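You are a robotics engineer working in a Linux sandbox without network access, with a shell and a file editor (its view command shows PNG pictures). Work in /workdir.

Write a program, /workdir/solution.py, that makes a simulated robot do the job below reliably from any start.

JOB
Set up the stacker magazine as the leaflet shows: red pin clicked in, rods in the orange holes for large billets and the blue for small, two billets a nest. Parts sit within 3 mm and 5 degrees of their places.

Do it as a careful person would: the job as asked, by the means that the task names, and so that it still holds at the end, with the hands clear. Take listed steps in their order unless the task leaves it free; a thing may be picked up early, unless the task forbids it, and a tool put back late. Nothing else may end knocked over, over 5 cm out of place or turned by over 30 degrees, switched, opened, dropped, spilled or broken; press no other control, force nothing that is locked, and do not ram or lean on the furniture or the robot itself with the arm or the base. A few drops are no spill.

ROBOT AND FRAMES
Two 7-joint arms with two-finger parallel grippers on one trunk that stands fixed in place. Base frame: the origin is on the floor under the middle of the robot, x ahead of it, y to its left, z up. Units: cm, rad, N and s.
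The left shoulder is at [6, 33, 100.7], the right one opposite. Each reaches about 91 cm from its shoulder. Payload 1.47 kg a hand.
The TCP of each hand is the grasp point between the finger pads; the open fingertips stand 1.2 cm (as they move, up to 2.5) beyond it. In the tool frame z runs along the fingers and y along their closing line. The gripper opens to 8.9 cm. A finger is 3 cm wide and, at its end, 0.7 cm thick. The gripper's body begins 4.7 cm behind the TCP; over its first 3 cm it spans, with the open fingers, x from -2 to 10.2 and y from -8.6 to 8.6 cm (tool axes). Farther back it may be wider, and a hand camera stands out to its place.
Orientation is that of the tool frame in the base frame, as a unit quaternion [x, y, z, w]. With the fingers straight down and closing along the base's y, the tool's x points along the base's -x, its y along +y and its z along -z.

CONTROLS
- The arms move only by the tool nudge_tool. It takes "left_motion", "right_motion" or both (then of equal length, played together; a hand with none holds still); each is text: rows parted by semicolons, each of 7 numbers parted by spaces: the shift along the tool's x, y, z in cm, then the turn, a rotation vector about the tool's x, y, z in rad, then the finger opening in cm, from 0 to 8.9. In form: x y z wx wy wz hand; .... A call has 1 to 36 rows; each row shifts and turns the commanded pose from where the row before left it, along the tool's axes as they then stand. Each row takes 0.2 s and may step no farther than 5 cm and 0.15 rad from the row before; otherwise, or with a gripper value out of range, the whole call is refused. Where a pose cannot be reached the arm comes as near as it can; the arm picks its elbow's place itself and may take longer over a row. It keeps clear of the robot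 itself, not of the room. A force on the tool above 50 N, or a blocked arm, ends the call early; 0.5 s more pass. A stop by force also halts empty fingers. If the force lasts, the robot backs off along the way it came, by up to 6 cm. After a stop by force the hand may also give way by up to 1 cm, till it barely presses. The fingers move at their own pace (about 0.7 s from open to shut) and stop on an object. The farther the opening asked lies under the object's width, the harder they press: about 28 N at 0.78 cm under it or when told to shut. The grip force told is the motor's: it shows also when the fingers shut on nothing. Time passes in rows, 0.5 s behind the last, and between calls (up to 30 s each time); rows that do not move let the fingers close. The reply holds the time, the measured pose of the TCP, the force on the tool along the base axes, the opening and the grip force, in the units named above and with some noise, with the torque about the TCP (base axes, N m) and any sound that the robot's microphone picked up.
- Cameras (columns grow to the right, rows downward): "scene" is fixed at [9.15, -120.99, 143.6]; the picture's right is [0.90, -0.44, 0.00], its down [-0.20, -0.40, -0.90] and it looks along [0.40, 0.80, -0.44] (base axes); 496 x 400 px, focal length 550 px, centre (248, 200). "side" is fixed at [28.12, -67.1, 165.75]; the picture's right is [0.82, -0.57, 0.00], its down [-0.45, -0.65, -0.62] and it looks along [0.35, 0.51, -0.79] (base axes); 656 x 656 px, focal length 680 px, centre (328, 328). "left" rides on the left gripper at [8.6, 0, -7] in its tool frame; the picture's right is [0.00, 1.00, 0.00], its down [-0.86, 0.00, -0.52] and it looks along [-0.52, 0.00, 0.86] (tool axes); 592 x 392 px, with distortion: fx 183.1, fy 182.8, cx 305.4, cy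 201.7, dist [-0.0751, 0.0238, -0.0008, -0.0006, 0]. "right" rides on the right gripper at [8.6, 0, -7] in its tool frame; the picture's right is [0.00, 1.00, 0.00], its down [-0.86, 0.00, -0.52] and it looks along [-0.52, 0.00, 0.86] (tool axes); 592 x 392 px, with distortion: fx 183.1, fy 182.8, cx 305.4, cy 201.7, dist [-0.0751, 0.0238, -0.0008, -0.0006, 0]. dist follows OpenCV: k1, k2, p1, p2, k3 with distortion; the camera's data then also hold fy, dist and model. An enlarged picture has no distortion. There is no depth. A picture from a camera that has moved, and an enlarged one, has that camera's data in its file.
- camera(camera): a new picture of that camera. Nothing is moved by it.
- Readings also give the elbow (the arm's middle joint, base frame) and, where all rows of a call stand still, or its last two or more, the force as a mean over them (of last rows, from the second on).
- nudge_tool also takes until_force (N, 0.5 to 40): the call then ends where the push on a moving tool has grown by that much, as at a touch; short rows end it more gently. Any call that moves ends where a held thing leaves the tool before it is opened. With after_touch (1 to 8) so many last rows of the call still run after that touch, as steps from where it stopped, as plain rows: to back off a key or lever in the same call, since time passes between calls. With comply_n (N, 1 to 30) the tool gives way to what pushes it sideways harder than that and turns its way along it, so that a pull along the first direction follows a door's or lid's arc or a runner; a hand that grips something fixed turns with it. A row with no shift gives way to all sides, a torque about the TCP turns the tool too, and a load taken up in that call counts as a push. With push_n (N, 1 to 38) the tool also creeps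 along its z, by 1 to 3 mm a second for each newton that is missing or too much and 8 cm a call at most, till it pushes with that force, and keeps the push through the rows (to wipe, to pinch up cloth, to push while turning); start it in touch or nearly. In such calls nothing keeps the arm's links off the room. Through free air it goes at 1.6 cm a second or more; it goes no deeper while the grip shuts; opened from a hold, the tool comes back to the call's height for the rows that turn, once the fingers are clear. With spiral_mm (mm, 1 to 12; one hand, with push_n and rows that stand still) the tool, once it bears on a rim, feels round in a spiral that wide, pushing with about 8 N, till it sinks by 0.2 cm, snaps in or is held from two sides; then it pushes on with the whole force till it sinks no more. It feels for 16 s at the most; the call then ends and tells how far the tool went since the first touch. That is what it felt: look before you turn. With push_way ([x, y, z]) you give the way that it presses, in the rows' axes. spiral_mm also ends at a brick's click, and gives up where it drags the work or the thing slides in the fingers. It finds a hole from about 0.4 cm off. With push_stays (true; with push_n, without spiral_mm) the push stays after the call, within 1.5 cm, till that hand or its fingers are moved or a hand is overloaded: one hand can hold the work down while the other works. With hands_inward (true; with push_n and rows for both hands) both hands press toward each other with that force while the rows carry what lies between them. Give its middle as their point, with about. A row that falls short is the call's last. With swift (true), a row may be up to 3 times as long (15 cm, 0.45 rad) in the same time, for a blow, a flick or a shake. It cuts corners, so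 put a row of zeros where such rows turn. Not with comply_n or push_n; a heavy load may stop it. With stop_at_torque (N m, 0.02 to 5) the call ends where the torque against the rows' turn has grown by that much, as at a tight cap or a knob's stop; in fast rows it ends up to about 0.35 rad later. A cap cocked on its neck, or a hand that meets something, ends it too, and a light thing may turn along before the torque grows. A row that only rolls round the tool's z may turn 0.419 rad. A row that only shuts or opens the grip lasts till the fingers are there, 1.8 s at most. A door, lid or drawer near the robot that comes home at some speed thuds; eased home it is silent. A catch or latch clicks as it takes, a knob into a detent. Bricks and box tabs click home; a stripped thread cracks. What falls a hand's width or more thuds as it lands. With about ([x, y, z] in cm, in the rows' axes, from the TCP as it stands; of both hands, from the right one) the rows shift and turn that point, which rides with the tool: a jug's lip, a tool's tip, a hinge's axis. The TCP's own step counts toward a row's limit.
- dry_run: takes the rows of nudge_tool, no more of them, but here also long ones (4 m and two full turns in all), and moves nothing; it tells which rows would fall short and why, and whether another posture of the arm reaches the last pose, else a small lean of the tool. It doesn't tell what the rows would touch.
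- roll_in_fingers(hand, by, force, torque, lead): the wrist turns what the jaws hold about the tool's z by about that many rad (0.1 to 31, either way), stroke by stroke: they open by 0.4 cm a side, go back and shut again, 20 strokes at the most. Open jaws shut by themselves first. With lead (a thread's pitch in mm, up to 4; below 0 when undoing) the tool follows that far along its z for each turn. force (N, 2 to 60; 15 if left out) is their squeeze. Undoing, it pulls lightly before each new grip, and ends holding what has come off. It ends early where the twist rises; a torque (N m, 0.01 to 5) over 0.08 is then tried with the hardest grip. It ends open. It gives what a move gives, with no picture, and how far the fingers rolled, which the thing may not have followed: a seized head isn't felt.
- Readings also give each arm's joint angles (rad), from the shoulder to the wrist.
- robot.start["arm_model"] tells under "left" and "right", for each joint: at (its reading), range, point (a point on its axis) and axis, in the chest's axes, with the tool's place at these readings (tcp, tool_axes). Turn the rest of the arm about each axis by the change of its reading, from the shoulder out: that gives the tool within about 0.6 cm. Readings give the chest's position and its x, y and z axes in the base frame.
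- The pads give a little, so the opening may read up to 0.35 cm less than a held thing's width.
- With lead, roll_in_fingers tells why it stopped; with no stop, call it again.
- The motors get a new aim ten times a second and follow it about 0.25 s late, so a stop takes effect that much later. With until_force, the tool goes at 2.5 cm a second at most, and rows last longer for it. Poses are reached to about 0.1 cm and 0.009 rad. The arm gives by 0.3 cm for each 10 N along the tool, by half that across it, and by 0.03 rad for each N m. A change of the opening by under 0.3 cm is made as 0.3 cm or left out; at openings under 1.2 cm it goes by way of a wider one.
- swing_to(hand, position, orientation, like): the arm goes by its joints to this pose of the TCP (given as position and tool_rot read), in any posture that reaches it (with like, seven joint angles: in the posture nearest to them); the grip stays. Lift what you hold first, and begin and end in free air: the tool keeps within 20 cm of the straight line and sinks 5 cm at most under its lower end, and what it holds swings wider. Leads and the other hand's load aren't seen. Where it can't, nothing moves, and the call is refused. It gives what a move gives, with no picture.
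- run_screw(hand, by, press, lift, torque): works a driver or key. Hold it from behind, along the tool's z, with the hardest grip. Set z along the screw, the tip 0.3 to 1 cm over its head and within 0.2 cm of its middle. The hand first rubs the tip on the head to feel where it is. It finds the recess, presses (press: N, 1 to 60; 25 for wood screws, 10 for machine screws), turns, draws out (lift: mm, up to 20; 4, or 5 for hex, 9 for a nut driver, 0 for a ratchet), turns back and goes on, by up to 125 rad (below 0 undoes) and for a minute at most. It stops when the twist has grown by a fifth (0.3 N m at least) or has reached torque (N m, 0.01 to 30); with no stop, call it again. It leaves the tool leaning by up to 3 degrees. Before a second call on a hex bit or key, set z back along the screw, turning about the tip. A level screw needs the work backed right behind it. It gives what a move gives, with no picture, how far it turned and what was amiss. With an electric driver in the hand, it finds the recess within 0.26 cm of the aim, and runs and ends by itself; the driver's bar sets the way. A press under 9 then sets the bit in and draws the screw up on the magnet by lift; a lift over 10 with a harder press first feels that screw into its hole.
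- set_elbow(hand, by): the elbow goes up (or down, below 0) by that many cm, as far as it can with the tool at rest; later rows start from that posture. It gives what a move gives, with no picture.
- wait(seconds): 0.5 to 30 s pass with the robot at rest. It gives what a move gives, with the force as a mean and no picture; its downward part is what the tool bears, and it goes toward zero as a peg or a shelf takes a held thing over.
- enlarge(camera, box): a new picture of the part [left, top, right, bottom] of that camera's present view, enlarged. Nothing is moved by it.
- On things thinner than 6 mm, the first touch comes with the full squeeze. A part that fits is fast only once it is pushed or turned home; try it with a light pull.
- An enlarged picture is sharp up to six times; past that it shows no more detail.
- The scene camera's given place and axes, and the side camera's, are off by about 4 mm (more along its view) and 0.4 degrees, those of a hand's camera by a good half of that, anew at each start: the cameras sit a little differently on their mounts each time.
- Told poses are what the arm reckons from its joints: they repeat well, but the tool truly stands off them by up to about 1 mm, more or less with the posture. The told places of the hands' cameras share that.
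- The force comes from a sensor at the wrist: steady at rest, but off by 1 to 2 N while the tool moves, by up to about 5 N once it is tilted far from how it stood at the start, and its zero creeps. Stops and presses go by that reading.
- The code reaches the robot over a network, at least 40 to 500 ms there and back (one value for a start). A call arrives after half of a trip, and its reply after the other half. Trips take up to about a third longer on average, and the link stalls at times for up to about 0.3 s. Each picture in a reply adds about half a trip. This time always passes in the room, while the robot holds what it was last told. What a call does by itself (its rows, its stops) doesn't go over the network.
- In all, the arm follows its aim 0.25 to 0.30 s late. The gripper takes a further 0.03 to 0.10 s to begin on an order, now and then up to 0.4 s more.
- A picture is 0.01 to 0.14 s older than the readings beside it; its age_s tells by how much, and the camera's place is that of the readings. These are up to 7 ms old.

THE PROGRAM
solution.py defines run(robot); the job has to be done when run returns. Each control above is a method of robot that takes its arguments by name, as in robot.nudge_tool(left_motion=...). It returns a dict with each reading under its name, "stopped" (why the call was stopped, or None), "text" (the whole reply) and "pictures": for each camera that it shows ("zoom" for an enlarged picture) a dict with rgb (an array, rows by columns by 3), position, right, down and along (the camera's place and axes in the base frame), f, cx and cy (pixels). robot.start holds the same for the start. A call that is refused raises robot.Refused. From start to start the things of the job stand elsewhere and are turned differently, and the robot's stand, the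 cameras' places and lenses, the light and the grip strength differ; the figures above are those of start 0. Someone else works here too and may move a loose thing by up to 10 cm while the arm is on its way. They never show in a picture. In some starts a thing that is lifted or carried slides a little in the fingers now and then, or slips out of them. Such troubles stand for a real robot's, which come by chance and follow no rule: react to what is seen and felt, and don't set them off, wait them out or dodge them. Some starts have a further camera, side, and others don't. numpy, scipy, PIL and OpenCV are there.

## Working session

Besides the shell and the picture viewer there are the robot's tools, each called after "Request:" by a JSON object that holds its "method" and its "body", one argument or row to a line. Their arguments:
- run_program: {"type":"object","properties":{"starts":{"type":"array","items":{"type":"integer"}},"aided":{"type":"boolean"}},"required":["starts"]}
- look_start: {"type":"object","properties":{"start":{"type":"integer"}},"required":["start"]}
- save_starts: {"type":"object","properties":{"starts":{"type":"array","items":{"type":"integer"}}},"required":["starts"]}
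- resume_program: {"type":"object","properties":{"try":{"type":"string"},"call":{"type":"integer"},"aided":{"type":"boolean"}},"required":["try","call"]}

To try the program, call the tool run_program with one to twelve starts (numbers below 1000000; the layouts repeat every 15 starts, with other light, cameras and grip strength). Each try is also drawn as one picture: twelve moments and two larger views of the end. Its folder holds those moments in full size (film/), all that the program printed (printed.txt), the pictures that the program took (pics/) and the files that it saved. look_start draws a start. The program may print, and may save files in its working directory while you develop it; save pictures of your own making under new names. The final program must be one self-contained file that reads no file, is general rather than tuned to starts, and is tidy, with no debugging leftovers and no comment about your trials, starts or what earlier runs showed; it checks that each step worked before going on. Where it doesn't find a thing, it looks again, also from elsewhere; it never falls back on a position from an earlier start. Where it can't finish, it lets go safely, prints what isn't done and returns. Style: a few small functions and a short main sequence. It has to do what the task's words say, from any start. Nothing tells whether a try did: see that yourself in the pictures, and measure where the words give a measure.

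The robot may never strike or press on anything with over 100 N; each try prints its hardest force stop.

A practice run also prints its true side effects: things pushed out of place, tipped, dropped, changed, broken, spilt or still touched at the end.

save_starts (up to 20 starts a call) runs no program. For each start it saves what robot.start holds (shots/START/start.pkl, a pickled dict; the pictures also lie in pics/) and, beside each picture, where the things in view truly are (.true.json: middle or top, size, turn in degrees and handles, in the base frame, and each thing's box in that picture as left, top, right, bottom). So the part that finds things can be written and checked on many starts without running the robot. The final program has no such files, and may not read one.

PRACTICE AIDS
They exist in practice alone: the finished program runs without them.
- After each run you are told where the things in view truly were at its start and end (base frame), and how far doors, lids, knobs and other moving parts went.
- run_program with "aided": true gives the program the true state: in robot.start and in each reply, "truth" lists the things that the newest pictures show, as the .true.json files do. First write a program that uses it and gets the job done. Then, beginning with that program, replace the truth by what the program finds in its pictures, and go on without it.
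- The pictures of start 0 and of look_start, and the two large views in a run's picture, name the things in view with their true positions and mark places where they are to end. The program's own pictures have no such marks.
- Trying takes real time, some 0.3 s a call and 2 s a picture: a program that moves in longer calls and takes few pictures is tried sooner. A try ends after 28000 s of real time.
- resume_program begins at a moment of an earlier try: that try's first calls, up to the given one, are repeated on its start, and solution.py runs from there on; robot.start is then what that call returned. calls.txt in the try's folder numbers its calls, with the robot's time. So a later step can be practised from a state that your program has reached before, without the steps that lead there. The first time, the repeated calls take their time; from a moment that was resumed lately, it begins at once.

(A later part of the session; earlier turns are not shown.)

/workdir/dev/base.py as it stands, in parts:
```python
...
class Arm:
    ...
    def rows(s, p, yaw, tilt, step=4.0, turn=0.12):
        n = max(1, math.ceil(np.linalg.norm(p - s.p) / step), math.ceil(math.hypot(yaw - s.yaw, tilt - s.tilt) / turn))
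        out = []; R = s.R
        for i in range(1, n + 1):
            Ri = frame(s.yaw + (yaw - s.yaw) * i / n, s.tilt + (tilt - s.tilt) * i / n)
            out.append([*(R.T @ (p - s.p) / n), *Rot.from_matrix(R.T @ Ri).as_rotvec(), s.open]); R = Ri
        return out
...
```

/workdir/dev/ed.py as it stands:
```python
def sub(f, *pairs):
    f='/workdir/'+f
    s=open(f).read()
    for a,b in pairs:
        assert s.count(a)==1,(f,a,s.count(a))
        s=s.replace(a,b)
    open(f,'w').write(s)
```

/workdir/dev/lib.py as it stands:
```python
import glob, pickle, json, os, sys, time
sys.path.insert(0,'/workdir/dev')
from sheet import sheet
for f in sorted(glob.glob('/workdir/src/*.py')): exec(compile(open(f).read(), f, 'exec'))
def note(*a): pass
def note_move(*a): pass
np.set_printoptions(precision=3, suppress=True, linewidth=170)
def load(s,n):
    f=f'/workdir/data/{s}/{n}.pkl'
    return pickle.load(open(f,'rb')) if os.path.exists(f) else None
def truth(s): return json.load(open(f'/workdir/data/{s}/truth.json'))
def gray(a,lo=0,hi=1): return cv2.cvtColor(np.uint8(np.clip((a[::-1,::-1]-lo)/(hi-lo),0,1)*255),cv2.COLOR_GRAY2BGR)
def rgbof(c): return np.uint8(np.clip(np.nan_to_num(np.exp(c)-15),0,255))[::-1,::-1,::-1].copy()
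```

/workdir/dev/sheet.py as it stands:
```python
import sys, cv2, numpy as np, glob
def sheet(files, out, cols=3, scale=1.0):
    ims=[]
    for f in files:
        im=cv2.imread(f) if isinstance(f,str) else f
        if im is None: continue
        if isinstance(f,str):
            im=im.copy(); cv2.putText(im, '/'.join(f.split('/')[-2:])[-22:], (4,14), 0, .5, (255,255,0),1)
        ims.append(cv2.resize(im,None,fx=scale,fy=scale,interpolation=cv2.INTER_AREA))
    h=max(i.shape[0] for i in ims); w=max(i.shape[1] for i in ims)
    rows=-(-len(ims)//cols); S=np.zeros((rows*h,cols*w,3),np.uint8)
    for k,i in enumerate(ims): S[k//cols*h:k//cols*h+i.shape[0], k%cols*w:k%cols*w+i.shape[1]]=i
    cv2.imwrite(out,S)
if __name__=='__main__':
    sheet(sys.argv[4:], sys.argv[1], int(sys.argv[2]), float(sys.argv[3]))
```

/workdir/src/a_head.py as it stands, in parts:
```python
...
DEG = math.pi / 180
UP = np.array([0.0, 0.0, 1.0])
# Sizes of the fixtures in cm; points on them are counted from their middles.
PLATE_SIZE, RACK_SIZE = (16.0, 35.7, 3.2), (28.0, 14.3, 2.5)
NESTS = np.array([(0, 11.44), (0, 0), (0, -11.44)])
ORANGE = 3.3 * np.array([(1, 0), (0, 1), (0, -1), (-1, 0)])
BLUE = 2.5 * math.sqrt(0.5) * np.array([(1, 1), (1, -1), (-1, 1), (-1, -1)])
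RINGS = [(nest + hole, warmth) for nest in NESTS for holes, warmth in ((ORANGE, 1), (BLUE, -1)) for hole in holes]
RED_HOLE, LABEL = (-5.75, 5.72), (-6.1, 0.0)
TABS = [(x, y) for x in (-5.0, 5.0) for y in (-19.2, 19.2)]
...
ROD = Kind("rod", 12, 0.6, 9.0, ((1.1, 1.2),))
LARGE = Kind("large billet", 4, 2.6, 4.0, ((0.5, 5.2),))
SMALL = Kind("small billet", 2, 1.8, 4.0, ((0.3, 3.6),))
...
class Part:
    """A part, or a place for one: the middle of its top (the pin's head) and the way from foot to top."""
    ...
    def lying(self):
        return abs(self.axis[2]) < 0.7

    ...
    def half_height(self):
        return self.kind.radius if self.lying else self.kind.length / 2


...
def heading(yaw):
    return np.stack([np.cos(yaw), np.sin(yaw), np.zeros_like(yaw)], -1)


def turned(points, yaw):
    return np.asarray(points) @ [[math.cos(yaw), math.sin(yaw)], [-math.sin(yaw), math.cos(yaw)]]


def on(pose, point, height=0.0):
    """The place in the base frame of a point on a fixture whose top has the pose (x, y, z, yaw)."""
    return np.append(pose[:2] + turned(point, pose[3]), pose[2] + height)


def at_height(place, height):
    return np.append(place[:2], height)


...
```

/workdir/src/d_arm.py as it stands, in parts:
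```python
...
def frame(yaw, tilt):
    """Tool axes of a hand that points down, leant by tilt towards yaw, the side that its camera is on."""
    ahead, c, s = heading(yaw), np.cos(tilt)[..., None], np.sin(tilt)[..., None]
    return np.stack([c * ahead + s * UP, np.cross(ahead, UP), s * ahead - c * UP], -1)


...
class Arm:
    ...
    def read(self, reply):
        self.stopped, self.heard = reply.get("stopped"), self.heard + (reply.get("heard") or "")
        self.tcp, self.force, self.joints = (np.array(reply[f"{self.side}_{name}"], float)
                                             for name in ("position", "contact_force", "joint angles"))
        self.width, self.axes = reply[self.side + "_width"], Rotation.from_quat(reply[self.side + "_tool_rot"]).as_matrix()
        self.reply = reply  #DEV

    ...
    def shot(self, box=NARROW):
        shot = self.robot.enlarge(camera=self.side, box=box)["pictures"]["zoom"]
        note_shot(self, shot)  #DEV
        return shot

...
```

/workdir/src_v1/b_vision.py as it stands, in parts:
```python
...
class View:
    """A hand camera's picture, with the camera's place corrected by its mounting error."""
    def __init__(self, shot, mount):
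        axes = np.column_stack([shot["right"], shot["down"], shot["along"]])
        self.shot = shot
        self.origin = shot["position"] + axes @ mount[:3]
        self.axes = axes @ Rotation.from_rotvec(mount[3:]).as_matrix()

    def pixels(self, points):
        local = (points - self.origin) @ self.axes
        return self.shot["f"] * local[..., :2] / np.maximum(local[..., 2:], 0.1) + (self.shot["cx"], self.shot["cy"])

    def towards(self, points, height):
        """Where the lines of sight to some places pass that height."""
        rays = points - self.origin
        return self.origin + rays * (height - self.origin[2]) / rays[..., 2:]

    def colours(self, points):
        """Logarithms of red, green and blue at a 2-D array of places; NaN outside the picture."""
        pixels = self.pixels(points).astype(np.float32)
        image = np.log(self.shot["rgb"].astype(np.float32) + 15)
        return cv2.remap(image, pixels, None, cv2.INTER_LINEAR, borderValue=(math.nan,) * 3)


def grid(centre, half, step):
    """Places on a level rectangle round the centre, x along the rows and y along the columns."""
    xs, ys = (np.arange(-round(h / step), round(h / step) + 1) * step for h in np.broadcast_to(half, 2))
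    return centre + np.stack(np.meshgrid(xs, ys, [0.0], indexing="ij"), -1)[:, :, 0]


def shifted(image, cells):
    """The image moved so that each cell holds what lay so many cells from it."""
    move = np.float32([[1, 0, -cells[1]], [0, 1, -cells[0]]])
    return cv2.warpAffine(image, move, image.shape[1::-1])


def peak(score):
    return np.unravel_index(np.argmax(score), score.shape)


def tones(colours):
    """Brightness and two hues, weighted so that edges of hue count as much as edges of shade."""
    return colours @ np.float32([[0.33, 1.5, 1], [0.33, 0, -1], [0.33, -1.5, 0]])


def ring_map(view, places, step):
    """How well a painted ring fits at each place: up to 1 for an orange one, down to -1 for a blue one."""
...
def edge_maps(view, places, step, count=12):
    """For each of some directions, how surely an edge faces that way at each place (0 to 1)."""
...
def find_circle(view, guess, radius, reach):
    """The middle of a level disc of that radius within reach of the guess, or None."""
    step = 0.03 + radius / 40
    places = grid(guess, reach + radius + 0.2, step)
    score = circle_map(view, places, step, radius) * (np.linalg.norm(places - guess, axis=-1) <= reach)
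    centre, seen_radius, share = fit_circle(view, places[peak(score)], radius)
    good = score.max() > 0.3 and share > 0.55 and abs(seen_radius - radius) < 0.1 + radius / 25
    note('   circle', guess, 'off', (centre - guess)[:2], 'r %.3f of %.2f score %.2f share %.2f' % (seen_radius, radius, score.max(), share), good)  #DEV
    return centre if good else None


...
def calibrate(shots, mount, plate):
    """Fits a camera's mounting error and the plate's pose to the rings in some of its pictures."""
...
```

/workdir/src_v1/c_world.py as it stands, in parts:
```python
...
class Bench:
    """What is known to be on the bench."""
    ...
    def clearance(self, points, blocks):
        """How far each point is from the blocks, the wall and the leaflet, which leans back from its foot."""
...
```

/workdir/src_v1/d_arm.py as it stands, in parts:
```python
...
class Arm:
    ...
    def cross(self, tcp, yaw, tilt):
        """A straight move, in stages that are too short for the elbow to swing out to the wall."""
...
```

```bash
cd /workdir; cat > dev/aimerr.py <<'EOF'
exec(open('/workdir/dev/lib.py').read())
import re
np.set_printoptions(precision=2,suppress=True,linewidth=200)
vec=lambda s:np.array(s.split(),float)
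A=[]
for run in sys.argv[1:]:
    L=open(run+'/log.txt').read().split('\n'); P=pickle.load(open(run+'/bench.pkl','rb'))['plate']
    T=np.array([72,round(P[1]-0.5)+0.5,77.2,0]); H=np.array([on(T,p) for p,_ in RINGS]); rows=[]
    for i,l in enumerate(L):
        if l.startswith('MOVE'): kind=l.split()[2]; side=l.split()[1]
        m=re.search(r'drift \[(.*?)\]',l)
        if m and kind=='rod':
            k=next(k for k in range(i+1,i+4) if 'HELD' in L[k] or k==i+3)
            q=re.search(r'\[(.*?)\] y(-?\d+) t(-?\d+).*HELD \[(.*?)\]',L[k])
            if not q: continue
            c=vec(q[1])+frame(float(q[2])*DEG,float(q[3])*DEG)@vec(q[4]); e=c-H[np.argmin(np.linalg.norm((H-c)[:,:2],axis=1))]
            rows.append([*e[:2],*vec(m[1])[:2],side=='left'])
    R=np.array(rows); A+=rows
    print(run[5:],'plate err',(P-T)[:3],'with',np.linalg.norm(R[:,:2],axis=1),'without',np.linalg.norm(R[:,:2]-R[:,2:4],axis=1))
A=np.array(A); print('rms with',np.sqrt((A[:,:2]**2).mean(0)),'without',np.sqrt(((A[:,:2]-A[:,2:4])**2).mean(0)),'half',np.sqrt(((A[:,:2]-A[:,2:4]/2)**2).mean(0)),'mean',A.mean(0))
EOF
python dev/aimerr.py runs/022_*; python - <<'EOF'
import pickle
d=pickle.load(open('/workdir/runs/022_start55/s134.pkl','rb')); print({k:v for k,v in d.items() if k not in('rgb','truth')})
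EOF
```

```text
022_start50 plate err [-0.07  0.02  0.06] with [0.24 0.04 0.2  0.03 0.23 0.07 0.18 0.16 0.17 0.25 0.21] without [0.32 0.17 0.19 0.1  0.27 0.07 0.08 0.09 0.14 0.15 0.12]
022_start51 plate err [0.04 0.07 0.19] with [0.16 0.06 0.05 0.17 0.16 0.09 0.05 0.16 0.04 0.12] without [0.07 0.18 0.17 0.37 0.31 0.24 0.14 0.29 0.13 0.24]
022_start52 plate err [-0.   0.   0.2] with [0.01 0.07 0.03 0.1  0.19] without [0.15 0.1  0.14 0.19 0.3 ]
022_start53 plate err [ 0.04 -0.05  0.18] with [0.1  0.31 0.05 0.27 0.19 0.15 0.04 0.26 0.05 0.28 0.19 0.06] without [0.07 0.44 0.06 0.33 0.13 0.07 0.06 0.17 0.13 0.11 0.13 0.06]
022_start54 plate err [-0.07 -0.08  0.24] with [0.16 0.31 0.19 0.13 0.28 0.14 0.1  0.13 0.12 0.07 0.29] without [0.16 0.31 0.16 0.15 0.23 0.05 0.07 0.04 0.16 0.08 0.14]
022_start55 plate err [-0.06 -0.02  0.15] with [0.03 0.27 0.16 0.5 ] without [0.11 0.2  0.11 0.15]
022_start56 plate err [-0.05 -0.07  0.1 ] with [0.19 0.07 0.11 0.17 0.24 0.16 0.11 0.24] without [0.26 0.07 0.14 0.24 0.24 0.15 0.16 0.21]
022_start57 plate err [-0.    0.01  0.09] with [0.25] without [0.2]
rms with [0.1  0.15] without [0.11 0.15] half [0.1  0.14] mean [-0.06 -0.06  0.03  0.03  0.87]
{'position': array([ 71.88,   1.74, 105.34]), 'right': array([-0.3893, -0.9211,  0.    ]), 'down': array([-0.9209,  0.3892,  0.0214]), 'along': array([-0.0197,  0.0083, -0.9998]), 'f': 339.2, 'cx': 296.1, 'cy': 199.1, 'age_s': 0.124, 't': 223.7, 'mount': array([ 0.24498011,  0.06191106, -0.19825493,  0.00079027,  0.00525935,
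       -0.00168774]), 'tcp': array([68.05,  3.09, 94.87]), 'tool': array([[ 0.80038889, -0.38456912,  0.45987412],
       [-0.33190525, -0.92309178, -0.19426906],
       [ 0.49921591,  0.00285616, -0.86647292]]), 'side': 'left', 'width': 1.21}
```

```bash
cd /workdir
python - <<'EOF'
import re,glob,numpy as np,collections
D=collections.defaultdict(list)
for f in glob.glob('/workdir/runs/022_*/log.txt')+['/workdir/runs/016_start43/log.txt']:
    L=open(f).read().split('\n')
    for i,l in enumerate(L):
        m=re.search(r'circle \[(.*?)\] off \[(.*?)\] r (\S+) of (\S+) score (\S+) share (\S+) (\w+)',l)
        if m:
            z=float(m[1].split()[2]); nx=L[i+1]
            where='held' if 'aim:' in nx else 'seat' if z>(84 if m[4]=='0.60' else 80) else 'first' if nx.startswith('MOVE') else 'second'
            D[m[4],where].append([float(m[3]),float(m[5]),float(m[6]),np.linalg.norm(np.array(m[2].split(),float)),m[7]=='True'])
np.set_printoptions(precision=2,suppress=True)
for k in sorted(D):
    A=np.array(D[k]); A=A[(A[:,0]>0.52)|(k[1]=='held')]
    print(k,len(A),'ok',int(A[:,4].sum()),'r',np.percentile(A[:,0],[0,5,50,95,100]),'score',np.percentile(A[:,1],[0,5,50]),'share',np.percentile(A[:,2],[0,5,50]),'off',np.percentile(A[:,3],[50,95,100]))
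EOF
```

```text
('0.60', 'first') 82 ok 82 r [0.58 0.59 0.6  0.61 0.62] score [0.89 0.91 0.93] share [0.92 0.95 1.  ] off [0.12 0.22 0.32]
('0.60', 'held') 79 ok 78 r [0.49 0.5  0.55 0.57 0.58] score [0.3  0.44 0.53] share [0.63 0.72 0.8 ] off [0.08 0.23 0.42]
('0.60', 'seat') 78 ok 78 r [0.59 0.59 0.6  0.68 0.7 ] score [0.52 0.59 0.69] share [0.68 0.73 0.91] off [0.11 0.23 0.25]
('0.60', 'second') 70 ok 70 r [0.58 0.58 0.59 0.6  0.61] score [0.91 0.92 0.94] share [0.88 0.92 1.  ] off [0.03 0.05 0.11]
('1.80', 'first') 11 ok 11 r [1.74 1.74 1.75 1.76 1.76] score [0.89 0.9  0.91] share [0.95 0.96 0.98] off [0.16 0.22 0.23]
('1.80', 'held') 10 ok 10 r [1.7  1.72 1.74 1.76 1.76] score [0.53 0.53 0.56] share [0.72 0.75 0.81] off [0.08 0.2  0.21]
('1.80', 'seat') 10 ok 10 r [1.76 1.76 1.77 1.78 1.79] score [0.51 0.52 0.58] share [0.7  0.71 0.89] off [0.2  0.42 0.48]
('1.80', 'second') 9 ok 8 r [1.74 1.74 1.75 1.79 1.82] score [0.03 0.37 0.88] share [0.55 0.68 0.9 ] off [0.02 0.7  1.14]
('2.60', 'first') 20 ok 20 r [2.52 2.52 2.54 2.55 2.56] score [0.87 0.89 0.91] share [0.93 0.95 1.  ] off [0.21 0.35 0.37]
('2.60', 'held') 20 ok 20 r [2.48 2.48 2.51 2.54 2.55] score [0.43 0.44 0.54] share [0.82 0.83 0.85] off [0.09 0.22 0.29]
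('2.60', 'seat') 20 ok 20 r [2.53 2.54 2.56 2.57 2.58] score [0.5  0.51 0.59] share [0.83 0.87 0.92] off [0.1  0.31 0.4 ]
('2.60', 'second') 16 ok 16 r [2.51 2.51 2.52 2.54 2.55] score [0.81 0.82 0.86] share [0.88 0.9  0.96] off [0.02 0.06 0.07]
```

```bash
cd /workdir; cat > dev/billerr.py <<'EOF'
exec(open('/workdir/dev/lib.py').read())
import re
np.set_printoptions(precision=2,suppress=True,linewidth=200)
vec=lambda s:np.array(s.split(),float)
for run in sys.argv[1:]:
    L=open(run+'/log.txt').read().split('\n'); P=pickle.load(open(run+'/bench.pkl','rb'))['plate']
    T=np.array([72,round(P[1]-0.5)+0.5,77.2,0]); H=np.array([on(T,p) for p in NESTS])
    def off(c): return (c-H[np.argmin(np.linalg.norm((H-c)[:,:2],axis=1))])[:2]
    for i,l in enumerate(L):
        m=re.search(r'MOVE (\w+) (\w+) billet .*-> \[(.*?)\] y(-?\d+) t(\d+) rise (\S+)',l)
        if not m or 'STAGE' in l: continue
        j=next((j for j in range(i+1,len(L)) if L[j].startswith(('MOVE','TROUBLE','END'))),len(L)); B=L[i:j]
        k=next((k for k,x in enumerate(B) if 'put: short' in x),None)
        if k is None: continue
        q=re.search(r'\[(.*?)\] y(-?\d+) t(-?\d+).*HELD \[(.*?)\]',B[k-1])
        rel=off(vec(q[1])+frame(float(q[2])*DEG,float(q[3])*DEG)@vec(q[4])) if q else None
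        s=next(x for x in B[k:] if 'shot' in x); d=pickle.load(open(f"{run}/s{int(s.split()[0][1:]):03d}.pkl",'rb')); goal=vec(m[3])
        tr=[np.array(t['centre']) for t in d['truth'] or [] if 'billet' in t['name'] and np.linalg.norm(np.array(t['centre'])+2*UP-goal)<1.5]
        c=re.search(r'off \[(.*?)\]',next(x for x in B[k:] if 'circle' in x))
        print(run[-2:],m[1][0],m[2][0],'z%.0f'%goal[2],'y'+m[4],'t'+m[5],'rise',m[6],'at release',rel,'end',off(tr[0]) if tr else None,'seen',vec(c[1]), re.search(r'F (\[.*?\])',B[k-1])[1])
EOF
python dev/billerr.py runs/022_start5[0134]
```

```text
50 r l z81 y45 t30 rise 4.2 at release [-0.1   0.05] end [-0.1   0.06] seen [ 0.01 -0.  ] [-0. -1. -2.]
50 r s z81 y0 t30 rise 5.0 at release None end None seen [ 0.05 -0.01] [-0. -1. -1.]
50 r l z81 y45 t30 rise 4.2 at release [ 0.1  -0.06] end [ 0.2  -0.06] seen [ 0.3  -0.05] [-1. -1. -2.]
50 r l z85 y45 t30 rise 0.2 at release [ 0.   -0.05] end [-0.1  -0.14] seen [ 0.06 -0.11] [-0. -1. -2.]
50 r s z85 y0 t30 rise 1.0 at release [-0.2   0.02] end [0.  0.2] seen [0.06 0.13] [-0. -1. -1.]
50 r l z85 y45 t30 rise 0.2 at release [ 0.15 -0.08] end None seen [0.26 0.03] [-1. -1. -2.]
51 r l z81 y45 t30 rise 4.2 at release [0.   0.06] end [0.1  0.16] seen [0.03 0.05] [ 0.  0. -2.]
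51 r s z81 y0 t30 rise 5.0 at release [-0.09 -0.22] end [-0.1 -0.1] seen [-0.09 -0.18] [ 0.  0. -1.]
51 r l z81 y45 t30 rise 4.2 at release [-0.1   0.03] end [-0.2   0.14] seen [-0.17  0.03] [ 1.  0. -2.]
51 r l z85 y45 t30 rise 0.2 at release [0.1  0.16] end [0.   0.06] seen [-0.04  0.01] [ 1.  0. -2.]
51 r s z85 y0 t50 rise 0.8 at release None end None seen [-0.14  0.21] [ 0.  0. -1.]
51 r l z85 y45 t30 rise 0.2 at release [-0.18  0.16] end None seen [-0.01 -0.08] [ 1.  0. -2.]
53 l l z81 y-45 t30 rise 4.2 at release None end None seen [0.27 0.3 ] [ 0.  1. -1.]
53 r s z81 y-0 t30 rise 5.0 at release None end None seen [0.01 0.09] [ 0.  0. -0.]
53 r l z81 y45 t30 rise 4.2 at release [-0.21 -0.05] end [-0.1  -0.16] seen [-0.01 -0.08] [ 0.  1. -2.]
53 r l z85 y45 t30 rise 0.2 at release [-0.12  0.07] end [-0.1   0.16] seen [0.04 0.15] [ 0.  0. -2.]
53 r s z85 y-0 t30 rise 1.0 at release [-0.11 -0.1 ] end [ 0.1 -0.4] seen [ 0.26 -0.4 ] [ 0.  0. -1.]
53 r l z85 y45 t50 rise 0.2 at release [-0.12 -0.07] end [-0.1  -0.06] seen [-0.04 -0.08] [-0.  1. -2.]
54 r l z81 y45 t30 rise 4.2 at release [-0.2  -0.15] end [-0.2   0.06] seen [-0.03  0.18] [ 0.  0. -2.]
54 r s z81 y-0 t30 rise 5.0 at release None end None seen [0.2  0.03] [-0.  0. -1.]
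54 r l z81 y45 t30 rise 4.2 at release [-0.08 -0.05] end [-0.1  -0.16] seen [ 0.02 -0.02] [ 0.  0. -2.]
54 r l z85 y45 t30 rise 0.2 at release [-0.22  0.07] end None seen [ 0.05 -0.07] [-0.  0. -2.]
54 r s z85 y-0 t30 rise 1.0 at release [-0.12 -0.31] end [ 0.  -0.2] seen [ 0.17 -0.15] [-0. -0. -1.]
54 r l z85 y45 t30 rise 0.2 at release [-0.3  -0.16] end [-0.3  -0.16] seen [-0.09 -0.05] [-0.  0. -2.]
```

```bash
cd /workdir; cat > dev/geom.py <<'EOF'
exec(open('/workdir/dev/lib.py').read())
rows=[]
for run in glob.glob('runs/022_*'):
    P=pickle.load(open(run+'/bench.pkl','rb'))['plate']; T=np.array([72,round(P[1]-0.5)+0.5,77.2,0])
    seen={}
    for f in sorted(glob.glob(run+'/s*.pkl')):
        for t in pickle.load(open(f,'rb'))['truth'] or []:
            if t['name']=='guide rod' and abs(t['centre'][2]-79.7)<.06 and t['tilt']<4:
                c=np.array(t['centre'][:2])-T[:2]; k=int(np.argmin([np.linalg.norm(c-p) for p,_ in RINGS])); seen.setdefault(k,set()).add((*c.round(2),t['tilt']))
    for k,v in seen.items():
        for c in v: rows.append((k,*c))
R=np.array(rows)
for k in sorted(set(R[:,0])):
    m=R[R[:,0]==k]; print(int(k),RINGS[int(k)][0],len(m),m[:,1:3].mean(0),m[:,1:3].std(0),'tilt max',m[:,3].max())
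EOF
python dev/geom.py
```

```text
0 [ 3.3  11.44] 9 [ 3.344 11.456] [0.05 0.05] tilt max 1.0
1 [ 0.   14.74] 7 [ 0.  14.8] [0. 0.] tilt max 0.0
2 [0.   8.14] 9 [0.    8.144] [0.   0.05] tilt max 1.0
3 [-3.3  11.44] 9 [-3.322 11.478] [0.042 0.042] tilt max 0.0
12 [1.768 1.768] 8 [1.788 1.737] [0.033 0.048] tilt max 1.0
13 [ 1.768 -1.768] 6 [ 1.817 -1.817] [0.037 0.037] tilt max 2.0
14 [-1.768  1.768] 7 [-1.8    1.757] [0.053 0.049] tilt max 2.0
15 [-1.768 -1.768] 5 [-1.8 -1.8] [0. 0.] tilt max 0.0
16 [  3.3  -11.44] 5 [  3.3  -11.52] [0.   0.04] tilt max 0.0
17 [ 0.   -8.14] 5 [ 0.   -8.18] [0.   0.04] tilt max 1.0
18 [  0.   -14.74] 4 [  0.    -14.875] [0.    0.043] tilt max 0.0
19 [ -3.3  -11.44] 5 [ -3.34 -11.5 ] [0.049 0.   ] tilt max 1.0
```

```bash
cd /workdir; cat > dev/e.py <<'EOF'
from ed import sub
sub('src/a_head.py',("(16.0, 35.7, 3.2)","(16.0, 35.9, 3.2)"),("[(0, 11.44), (0, 0), (0, -11.44)]","[(0, 11.5), (0, 0), (0, -11.5)]"),("ORANGE = 3.3 *","ORANGE = 3.335 *"),("BLUE = 2.5 *","BLUE = 2.535 *"))
EOF
python dev/e.py; cat > dev/t12.py <<'EOF'
exec(open('/workdir/dev/lib.py').read())
for run in sorted(glob.glob('runs/022_*')):
    P=pickle.load(open(run+'/bench.pkl','rb'))['plate']; T=np.array([72,round(P[1]-0.5)+0.5,77.2,0])
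    S=[pickle.load(open(f,'rb')) for f in sorted(glob.glob(run+'/s*.pkl'))[:8]]
    for side in ('left','right'):
        own=[s for s in S if s['side']==side]
        m,p=calibrate(own,*calibrate(own,np.zeros(6),P)); red=[]
        for s in own[1:]:
            v=View(s,m); pl=grid(on(p,RED_HOLE),2.7,0.03); sc=ring_map(v,pl,0.03)[40:-40,40:-40]
            if sc.max()>0.7: red.append(turned((pl[40:-40,40:-40][peak(sc)]-p[:3])[:2],-p[3]))
        print(run[-2:],side[0],p-T,np.mean(red,0),len(red))
EOF
python dev/t12.py
```

```text
50 l [-0.102  0.084 -0.091  0.003] [-5.81  5.75] 3
50 r [-0.006 -0.057  0.006 -0.001] [-5.795  5.735] 2
51 l [0.129 0.221 0.119 0.002] [-5.81  5.76] 3
51 r [-0.015 -0.085  0.065 -0.001] [-5.795  5.735] 2
52 l [ 0.084  0.039  0.08  -0.002] [-5.8   5.75] 3
52 r [-0.027 -0.027  0.115  0.   ] [-5.81  5.75] 2
53 l [ 0.096 -0.01   0.071  0.001] [-5.82  5.76] 3
53 r [ 0.049 -0.132  0.08  -0.002] [-5.81  5.75] 1
54 l [-0.064 -0.171  0.242 -0.006] [-5.79  5.75] 3
54 r [-0.027 -0.001  0.081  0.005] [-5.795  5.75 ] 2
55 l [-0.038 -0.023  0.091 -0.003] [-5.79  5.75] 3
55 r [-0.041 -0.03   0.008 -0.005] [-5.795  5.735] 2
56 l [-0.008 -0.067  0.057  0.   ] [-5.81  5.75] 3
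56 r [-0.058 -0.076 -0.032 -0.   ] [-5.795  5.78 ] 2
57 l [ 0.044 -0.003  0.041  0.001] [-5.81  5.76] 3
57 r [-0.013  0.027 -0.08   0.002] [-5.795  5.735] 2
```

```bash
cd /workdir; cat > dev/e.py <<'EOF'
from ed import sub
sub('src/a_head.py',("(-5.75, 5.72), (-6.1, 0.0)","(-5.8, 5.75), (-6.1, 0.0)"),
("        return abs(self.axis[2]) < 0.7","        return abs(self.axis[2]) < 0.98"),
("""        return self.kind.radius if self.lying else self.kind.length / 2
""","""        return abs(self.axis[2]) * self.kind.length / 2 + math.hypot(*self.axis[:2]) * self.kind.radius

    def flipped(self):
        return Part(self.kind, self.top - self.axis * self.kind.length, -self.axis)
"""),
("def turned(points, yaw):","""def unit(vectors):
    return vectors / np.linalg.norm(vectors, axis=-1, keepdims=True)


def turned(points, yaw):"""))
sub('src/b_vision.py',("        self.shot = shot\n","        self.shot, self.image = shot, np.log(shot[\"rgb\"].astype(np.float32) + 15)\n"),
("""        pixels = self.pixels(points).astype(np.float32)
        image = np.log(self.shot["rgb"].astype(np.float32) + 15)
        return cv2.remap(image, pixels, None,""","""        pixels = self.pixels(points).astype(np.float32)
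        return cv2.remap(self.image, pixels, None,"""),
("abs(seen_radius - radius) < 0.1 + radius / 25","-0.04 - radius / 25 < seen_radius - radius < 0.13"))
EOF
python dev/e.py; cat > src/c_zfallen.py <<'EOF'
def outline_scores(view, kind, ends):
    """How clearly cylinders, given by their two ends, stand out in grey from what is round them; NaN if unseen."""
    middle, axis = ends.mean(1, keepdims=True), unit(np.diff(ends, axis=1))
    sight = unit(middle - view.origin)
    side = unit(np.cross(axis, sight))
    lengthways, away = np.cross(sight, side), np.cross(side, axis) * np.sign(np.sum(axis * sight, -1, keepdims=True))
    spine = middle + axis * kind.length * np.linspace(-0.43, 0.43, 8)[:, None]
    rim = axis * kind.length / 2 + kind.radius * (heading(np.array([55, 90, 125]) * DEG)[:, :2] @ np.hstack([side, -away]))
    border = np.hstack([spine + kind.radius * side, spine - kind.radius * side, middle + rim, middle - rim])
    outward = np.repeat(np.hstack([side, -side, lengthways, -lengthways]), [8, 8, 3, 3], 1)
    outer, inner, deep = (tones(view.colours(border + depth * outward)) for depth in (0.17, -0.17, -0.5))
    contrast = np.sum((outer - inner) ** 2, -1)
    tint = np.sum(deep[..., 1:] ** 2, -1)
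    edge = contrast / (contrast + 0.15 ** 2) / (1 + (tint / 0.5 ** 2) ** 2)
    return (edge[:, :8].mean(1) * edge[:, 8:16].mean(1)) ** 0.35 * (edge[:, 16:19].mean(1) * edge[:, 19:].mean(1)) ** 0.15
EOF
cat > dev/t13.py <<'EOF'
exec(open('/workdir/dev/lib.py').read())
def V(run,n):
    d=pickle.load(open(f'/workdir/runs/{run}/s{n:03d}.pkl','rb')); return View(d,d['mount'])
b=pickle.load(open('runs/021_start49/bench.pkl','rb'))
views=[V('021_start49',n) for n in (293,295,301,303,305,307,310,312,314,316,320,322,324,326,328)]
for t in b['truth']:
    if t['tilt']!=90: continue
    c=np.array(t['centre'])
    for y in (t['yaw'],t['yaw']+90):
        a=heading(y*DEG); e=np.array([[c-4.5*a,c+4.5*a]])
        print(c,y,np.array([outline_scores(v,ROD,e)[0] for v in views]).round(2))
    print(np.array([tones(v.colours(c[None,None]))[0,0] for v in views]).T.round(2))
EOF
python dev/t13.py
```

```text
[84.8  5.1 74.6] -68.0 [0.02  nan 0.06 0.09  nan  nan  nan  nan 0.05  nan 0.03 0.07 0.11  nan  nan]
[84.8  5.1 74.6] 22.0 [0.21  nan 0.62 0.79  nan  nan  nan  nan 0.21  nan 0.86 0.86  nan  nan  nan]
[[4.9   nan 4.65 4.76 4.81 4.67 4.83  nan 4.74  nan 4.66 4.71 4.6   nan  nan]
 [0.27  nan 0.05 0.11 0.12 0.1  0.27  nan 0.24  nan 0.08 0.08 0.09  nan  nan]
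 [0.08  nan 0.01 0.02 0.02 0.02 0.08  nan 0.08  nan 0.02 0.   0.02  nan  nan]]
[65.7 17.1 77.2] -80.0 [ nan  nan 0.06 0.06 0.05 0.1   nan  nan  nan  nan 0.04 0.11 0.09 0.06 0.16]
[65.7 17.1 77.2] 10.0 [ nan  nan 0.95 0.83 0.92 0.75  nan  nan  nan  nan 0.88 0.81  nan 0.83 0.82]
[[ 5.     nan  4.8   4.79  4.72  4.59   nan   nan   nan   nan  5.18  5.01  5.37  5.25  5.42]
 [ 0.22   nan  0.06  0.05  0.07  0.08   nan   nan   nan   nan  0.04  0.01 -0.    0.02 -0.01]
 [ 0.06   nan  0.   -0.    0.01  0.02   nan   nan   nan   nan -0.   -0.01 -0.01 -0.01 -0.01]]
[69.9 14.6 74.6] -100.0 [0.03  nan 0.1  0.07 0.2  0.14  nan  nan  nan  nan 0.05 0.1  0.17 0.05 0.03]
[69.9 14.6 74.6] -10.0 [0.77  nan 0.87 0.88 0.84 0.74  nan  nan  nan  nan 0.86 0.85 0.79 0.87 0.88]
[[ 4.86   nan  4.81  4.65  4.8   4.58   nan   nan   nan   nan  4.94  4.62  4.7   4.54  4.83]
 [ 0.23   nan  0.03  0.01  0.03  0.02   nan   nan   nan   nan -0.01 -0.05  0.03  0.04  0.  ]
 [ 0.07   nan -0.01 -0.    0.   -0.01   nan   nan   nan   nan -0.01 -0.03 -0.01 -0.   -0.02]]
[74.6 22.2 77.2] -40.0 [ nan  nan 0.03 0.02 0.02 0.05  nan  nan  nan  nan 0.03 0.05 0.02 0.01 0.02]
[74.6 22.2 77.2] 50.0 [ nan  nan 0.96 0.92 0.97 0.94  nan  nan  nan  nan 0.97 0.94 0.97 0.98 0.98]
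[[  nan   nan  4.7   4.79  4.8   4.77   nan   nan   nan   nan  4.74  4.56  4.57  4.65  4.52]
 [  nan   nan  0.11  0.07  0.07  0.03   nan   nan   nan   nan  0.1   0.08  0.06  0.11  0.06]
 [  nan   nan  0.02  0.01  0.01 -0.     nan   nan   nan   nan  0.02  0.01 -0.    0.02  0.01]]
```

```bash
cd /workdir; cat >> src/c_zfallen.py <<'EOF'


def best_ends(views, kind, trials):
    """Of some pairs of ends, those that the views bear out best (the poorer third of them not counting), and how well."""
    scores = np.nan_to_num([outline_scores(view, kind, trials) for view in views])
    scores = np.sort(scores, 0)[-min(len(views), 4):].mean(0)
    return scores.max(), trials[scores.argmax()]


def refine(views, kind, ends, spread, level):
    """Moves the ends of a cylinder about, less and less, for the best fit; level ones keep their height."""
    steps = np.random.default_rng(0).normal(size=(6, 600, 2, 3)) * (1, 1, not level)
    for size, step in zip(np.geomspace(spread, 0.05, len(steps)), steps):
        score, ends = best_ends(views, kind, ends + size * step * np.linspace(0, 1, len(step))[:, None, None])
    return score, ends


def bars_in(view, bench, kind):
    """Pairs of ends of what looks like a lying cylinder in one view, by two parallel edges of its length."""
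    step = 0.12 + kind.radius / 20
    places = grid(at_height(view.origin, bench.height + kind.radius + 1.5), (26, 40), step)
    near, scores = grid(0, kind.length / 2 + 2, step), []
    for angle, edges in edge_maps(view, places, step, 36):
        along, across = np.abs(near @ heading(angle + 90 * DEG)), near @ heading(angle)
        line = np.exp(-(across / step) ** 2) * np.where(along < kind.length / 2, 1, -1.0 * (along < kind.length / 2 + 2))
        side = cv2.filter2D(edges, -1, line / line[line > 0].sum())
        scores.append(np.minimum(*(shifted(side, way * kind.radius / step * heading(angle)) for way in (1, -1))))
    score = np.max(scores, 0) * (bench.clearance(places, []) > 0)
    for _ in range(12):
        cell = peak(score)
        if score[cell] > 0.25:
            axis = heading((np.argmax([each[cell] for each in scores]) * 5 + 90) * DEG)
            yield places[cell] + np.outer((-0.5, 0.5), kind.length * axis)
        score *= np.linalg.norm(places - places[cell], axis=-1) > 1.5


def fallen_in(views, bench, kind):
    """Rods or billets that lie or lean anywhere, as (score, part)."""
    heights, found = bench.height + kind.radius + np.arange(0, 7, 0.4), []
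    for view in views:
        for ends in bars_in(view, bench, kind):
            trials = np.array([view.towards(ends, np.array(pair)[:, None]) for pair in product(heights, heights)])
            trials = np.vstack([trials + slide * unit(np.diff(trials, axis=1)) for slide in np.arange(-1, 1.1, 0.25)])
            near = [other for other in views if not np.isnan(other.colours(ends[None])).any()]
            if len(near) > 1:
                score, ends = best_ends(near, kind, trials)
                if score > 0.4:
                    score, ends = refine(near, kind, ends, 0.4, False)
                    axis = unit(ends[1] - ends[0])
                    found.append((score, Part(kind, ends.mean(0) + axis * kind.length / 2, axis)))
    return found
EOF
cat > dev/t14.py <<'EOF'
exec(open('/workdir/dev/lib.py').read())
def V(run,n):
    d=pickle.load(open(f'/workdir/runs/{run}/s{n:03d}.pkl','rb')); return View(d,d['mount'])
def case(run,first):
    b=pickle.load(open(f'runs/{run}/bench.pkl','rb')); B=Bench(b['plate']); B.rack,B.leaflet=b['rack'],b['leaflet']
    ns=[int(f[-7:-4]) for f in sorted(glob.glob(f'runs/{run}/s*.pkl'))]; vs=[V(run,n) for n in ns if n>=first]
    vs=[v for v in vs if v.shot['f']<300 and v.shot['tcp'][2]>105][:12]
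    T={tuple(np.round(t['centre'])):t for v in vs for t in v.shot['truth'] or []}
    return B,vs,list(T.values())
if __name__=='__main__':
  for run,first in (('021_start49',293),('022_start55',148),('022_start56',240),('022_start57',96)):
    B,vs,T=case(run,first); print(run,len(vs),[(t['centre'],t['yaw']+90,t['tilt']) for t in T if 10<t['tilt']<170])
    for kind in (ROD,)+((SMALL,LARGE) if '49' in run else ()):
        t0=time.time(); F=sorted(fallen_in(vs,B,kind),key=lambda x:-x[0]); out=[]
        for s,p in F:
            if all(np.linalg.norm(p.middle-q.middle)>1 for _,q in out): out.append((s,p))
        print(' ',kind.name,len(F),'%.0fs'%(time.time()-t0))
        for s,p in out[:6]: print('    %.2f'%s,p.middle.round(2),'b%.0f e%.0f'%(p.bearing/DEG,math.asin(p.axis[2])/DEG))
EOF
python dev/t14.py
```

```text
021_start49 12 [([84.8, 5.1, 74.6], 22.0, 90), ([65.7, 17.1, 77.2], 10.0, 90), ([69.9, 14.6, 74.6], -10.0, 90), ([74.6, 22.2, 77.2], 50.0, 90)]
  rod 122 25s
    0.97 [74.67 22.21 77.38] b-130 e2
    0.92 [65.79 17.16 77.42] b-170 e0
    0.91 [84.94  5.07 74.8 ] b-161 e6
    0.89 [69.9  14.73 74.84] b171 e-3
    0.72 [65.44 16.96 78.57] b-174 e-28
    0.69 [65.4  16.21 75.69] b173 e28
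  small billet 45 18s
    0.84 [61.64 -8.55 75.72] b-171 e-6
    0.72 [54.55 -8.04 77.68] b174 e-23
    0.67 [ 65.83 -25.59  77.31] b102 e26
    0.63 [ 94.16 -35.91  77.63] b-179 e-71
    0.62 [ 78.35 -42.71  76.8 ] b-67 e-66
    0.61 [ 94.68 -35.89  76.26] b-174 e20
  large billet 35 16s
    0.86 [ 70.01 -25.38  79.5 ] b177 e-88
    0.83 [ 70.3  -24.66  80.33] b-125 e55
    0.70 [ 70.67 -25.06  81.73] b-166 e-48
    0.67 [ 66.9  -33.06  77.02] b-123 e-1
    0.66 [ 49.13 -25.78  77.05] b133 e26
    0.62 [ 66.37 -25.11  76.37] b101 e-15
022_start55 12 [([72.0, 1.2, 77.8], -28.0, 90)]
  rod 121 28s
    0.89 [71.98  1.2  77.8 ] b151 e-2
    0.77 [64.59 -6.38 77.72] b83 e50
    0.75 [ 82.87 -25.11  75.09] b-98 e-0
    0.73 [ 84.36 -15.64  74.82] b-98 e-2
    0.72 [ 83.4  -21.18  74.47] b-100 e2
    0.71 [ 83.15 -21.94  75.14] b-98 e-8
022_start56 12 [([72.6, -20.2, 77.8], 90.0, 90)]
  rod 132 29s
    0.97 [ 72.56 -20.25  77.99] b89 e-7
    0.93 [ 72.36 -20.21  79.02] b85 e-19
    0.82 [ 83.59 -16.31  76.77] b65 e-49
    0.80 [ 83.52 -18.7   76.54] b64 e-48
    0.79 [ 83.58 -14.83  77.06] b67 e-47
    0.72 [71.66 10.35 77.  ] b-177 e26
022_start57 12 [([90.6, 13.3, 74.6], -81.0, 90)]
  rod 75 21s
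    0.93 [90.67 13.26 74.97] b104 e7
    0.71 [89.7  13.71 77.43] b109 e20
    0.64 [91.3  -4.05 77.18] b-122 e43
    0.63 [90.26 -8.65 79.5 ] b-123 e44
    0.63 [69.78 20.36 76.24] b178 e-20
    0.63 [91.28 -6.2  77.64] b54 e-56
```

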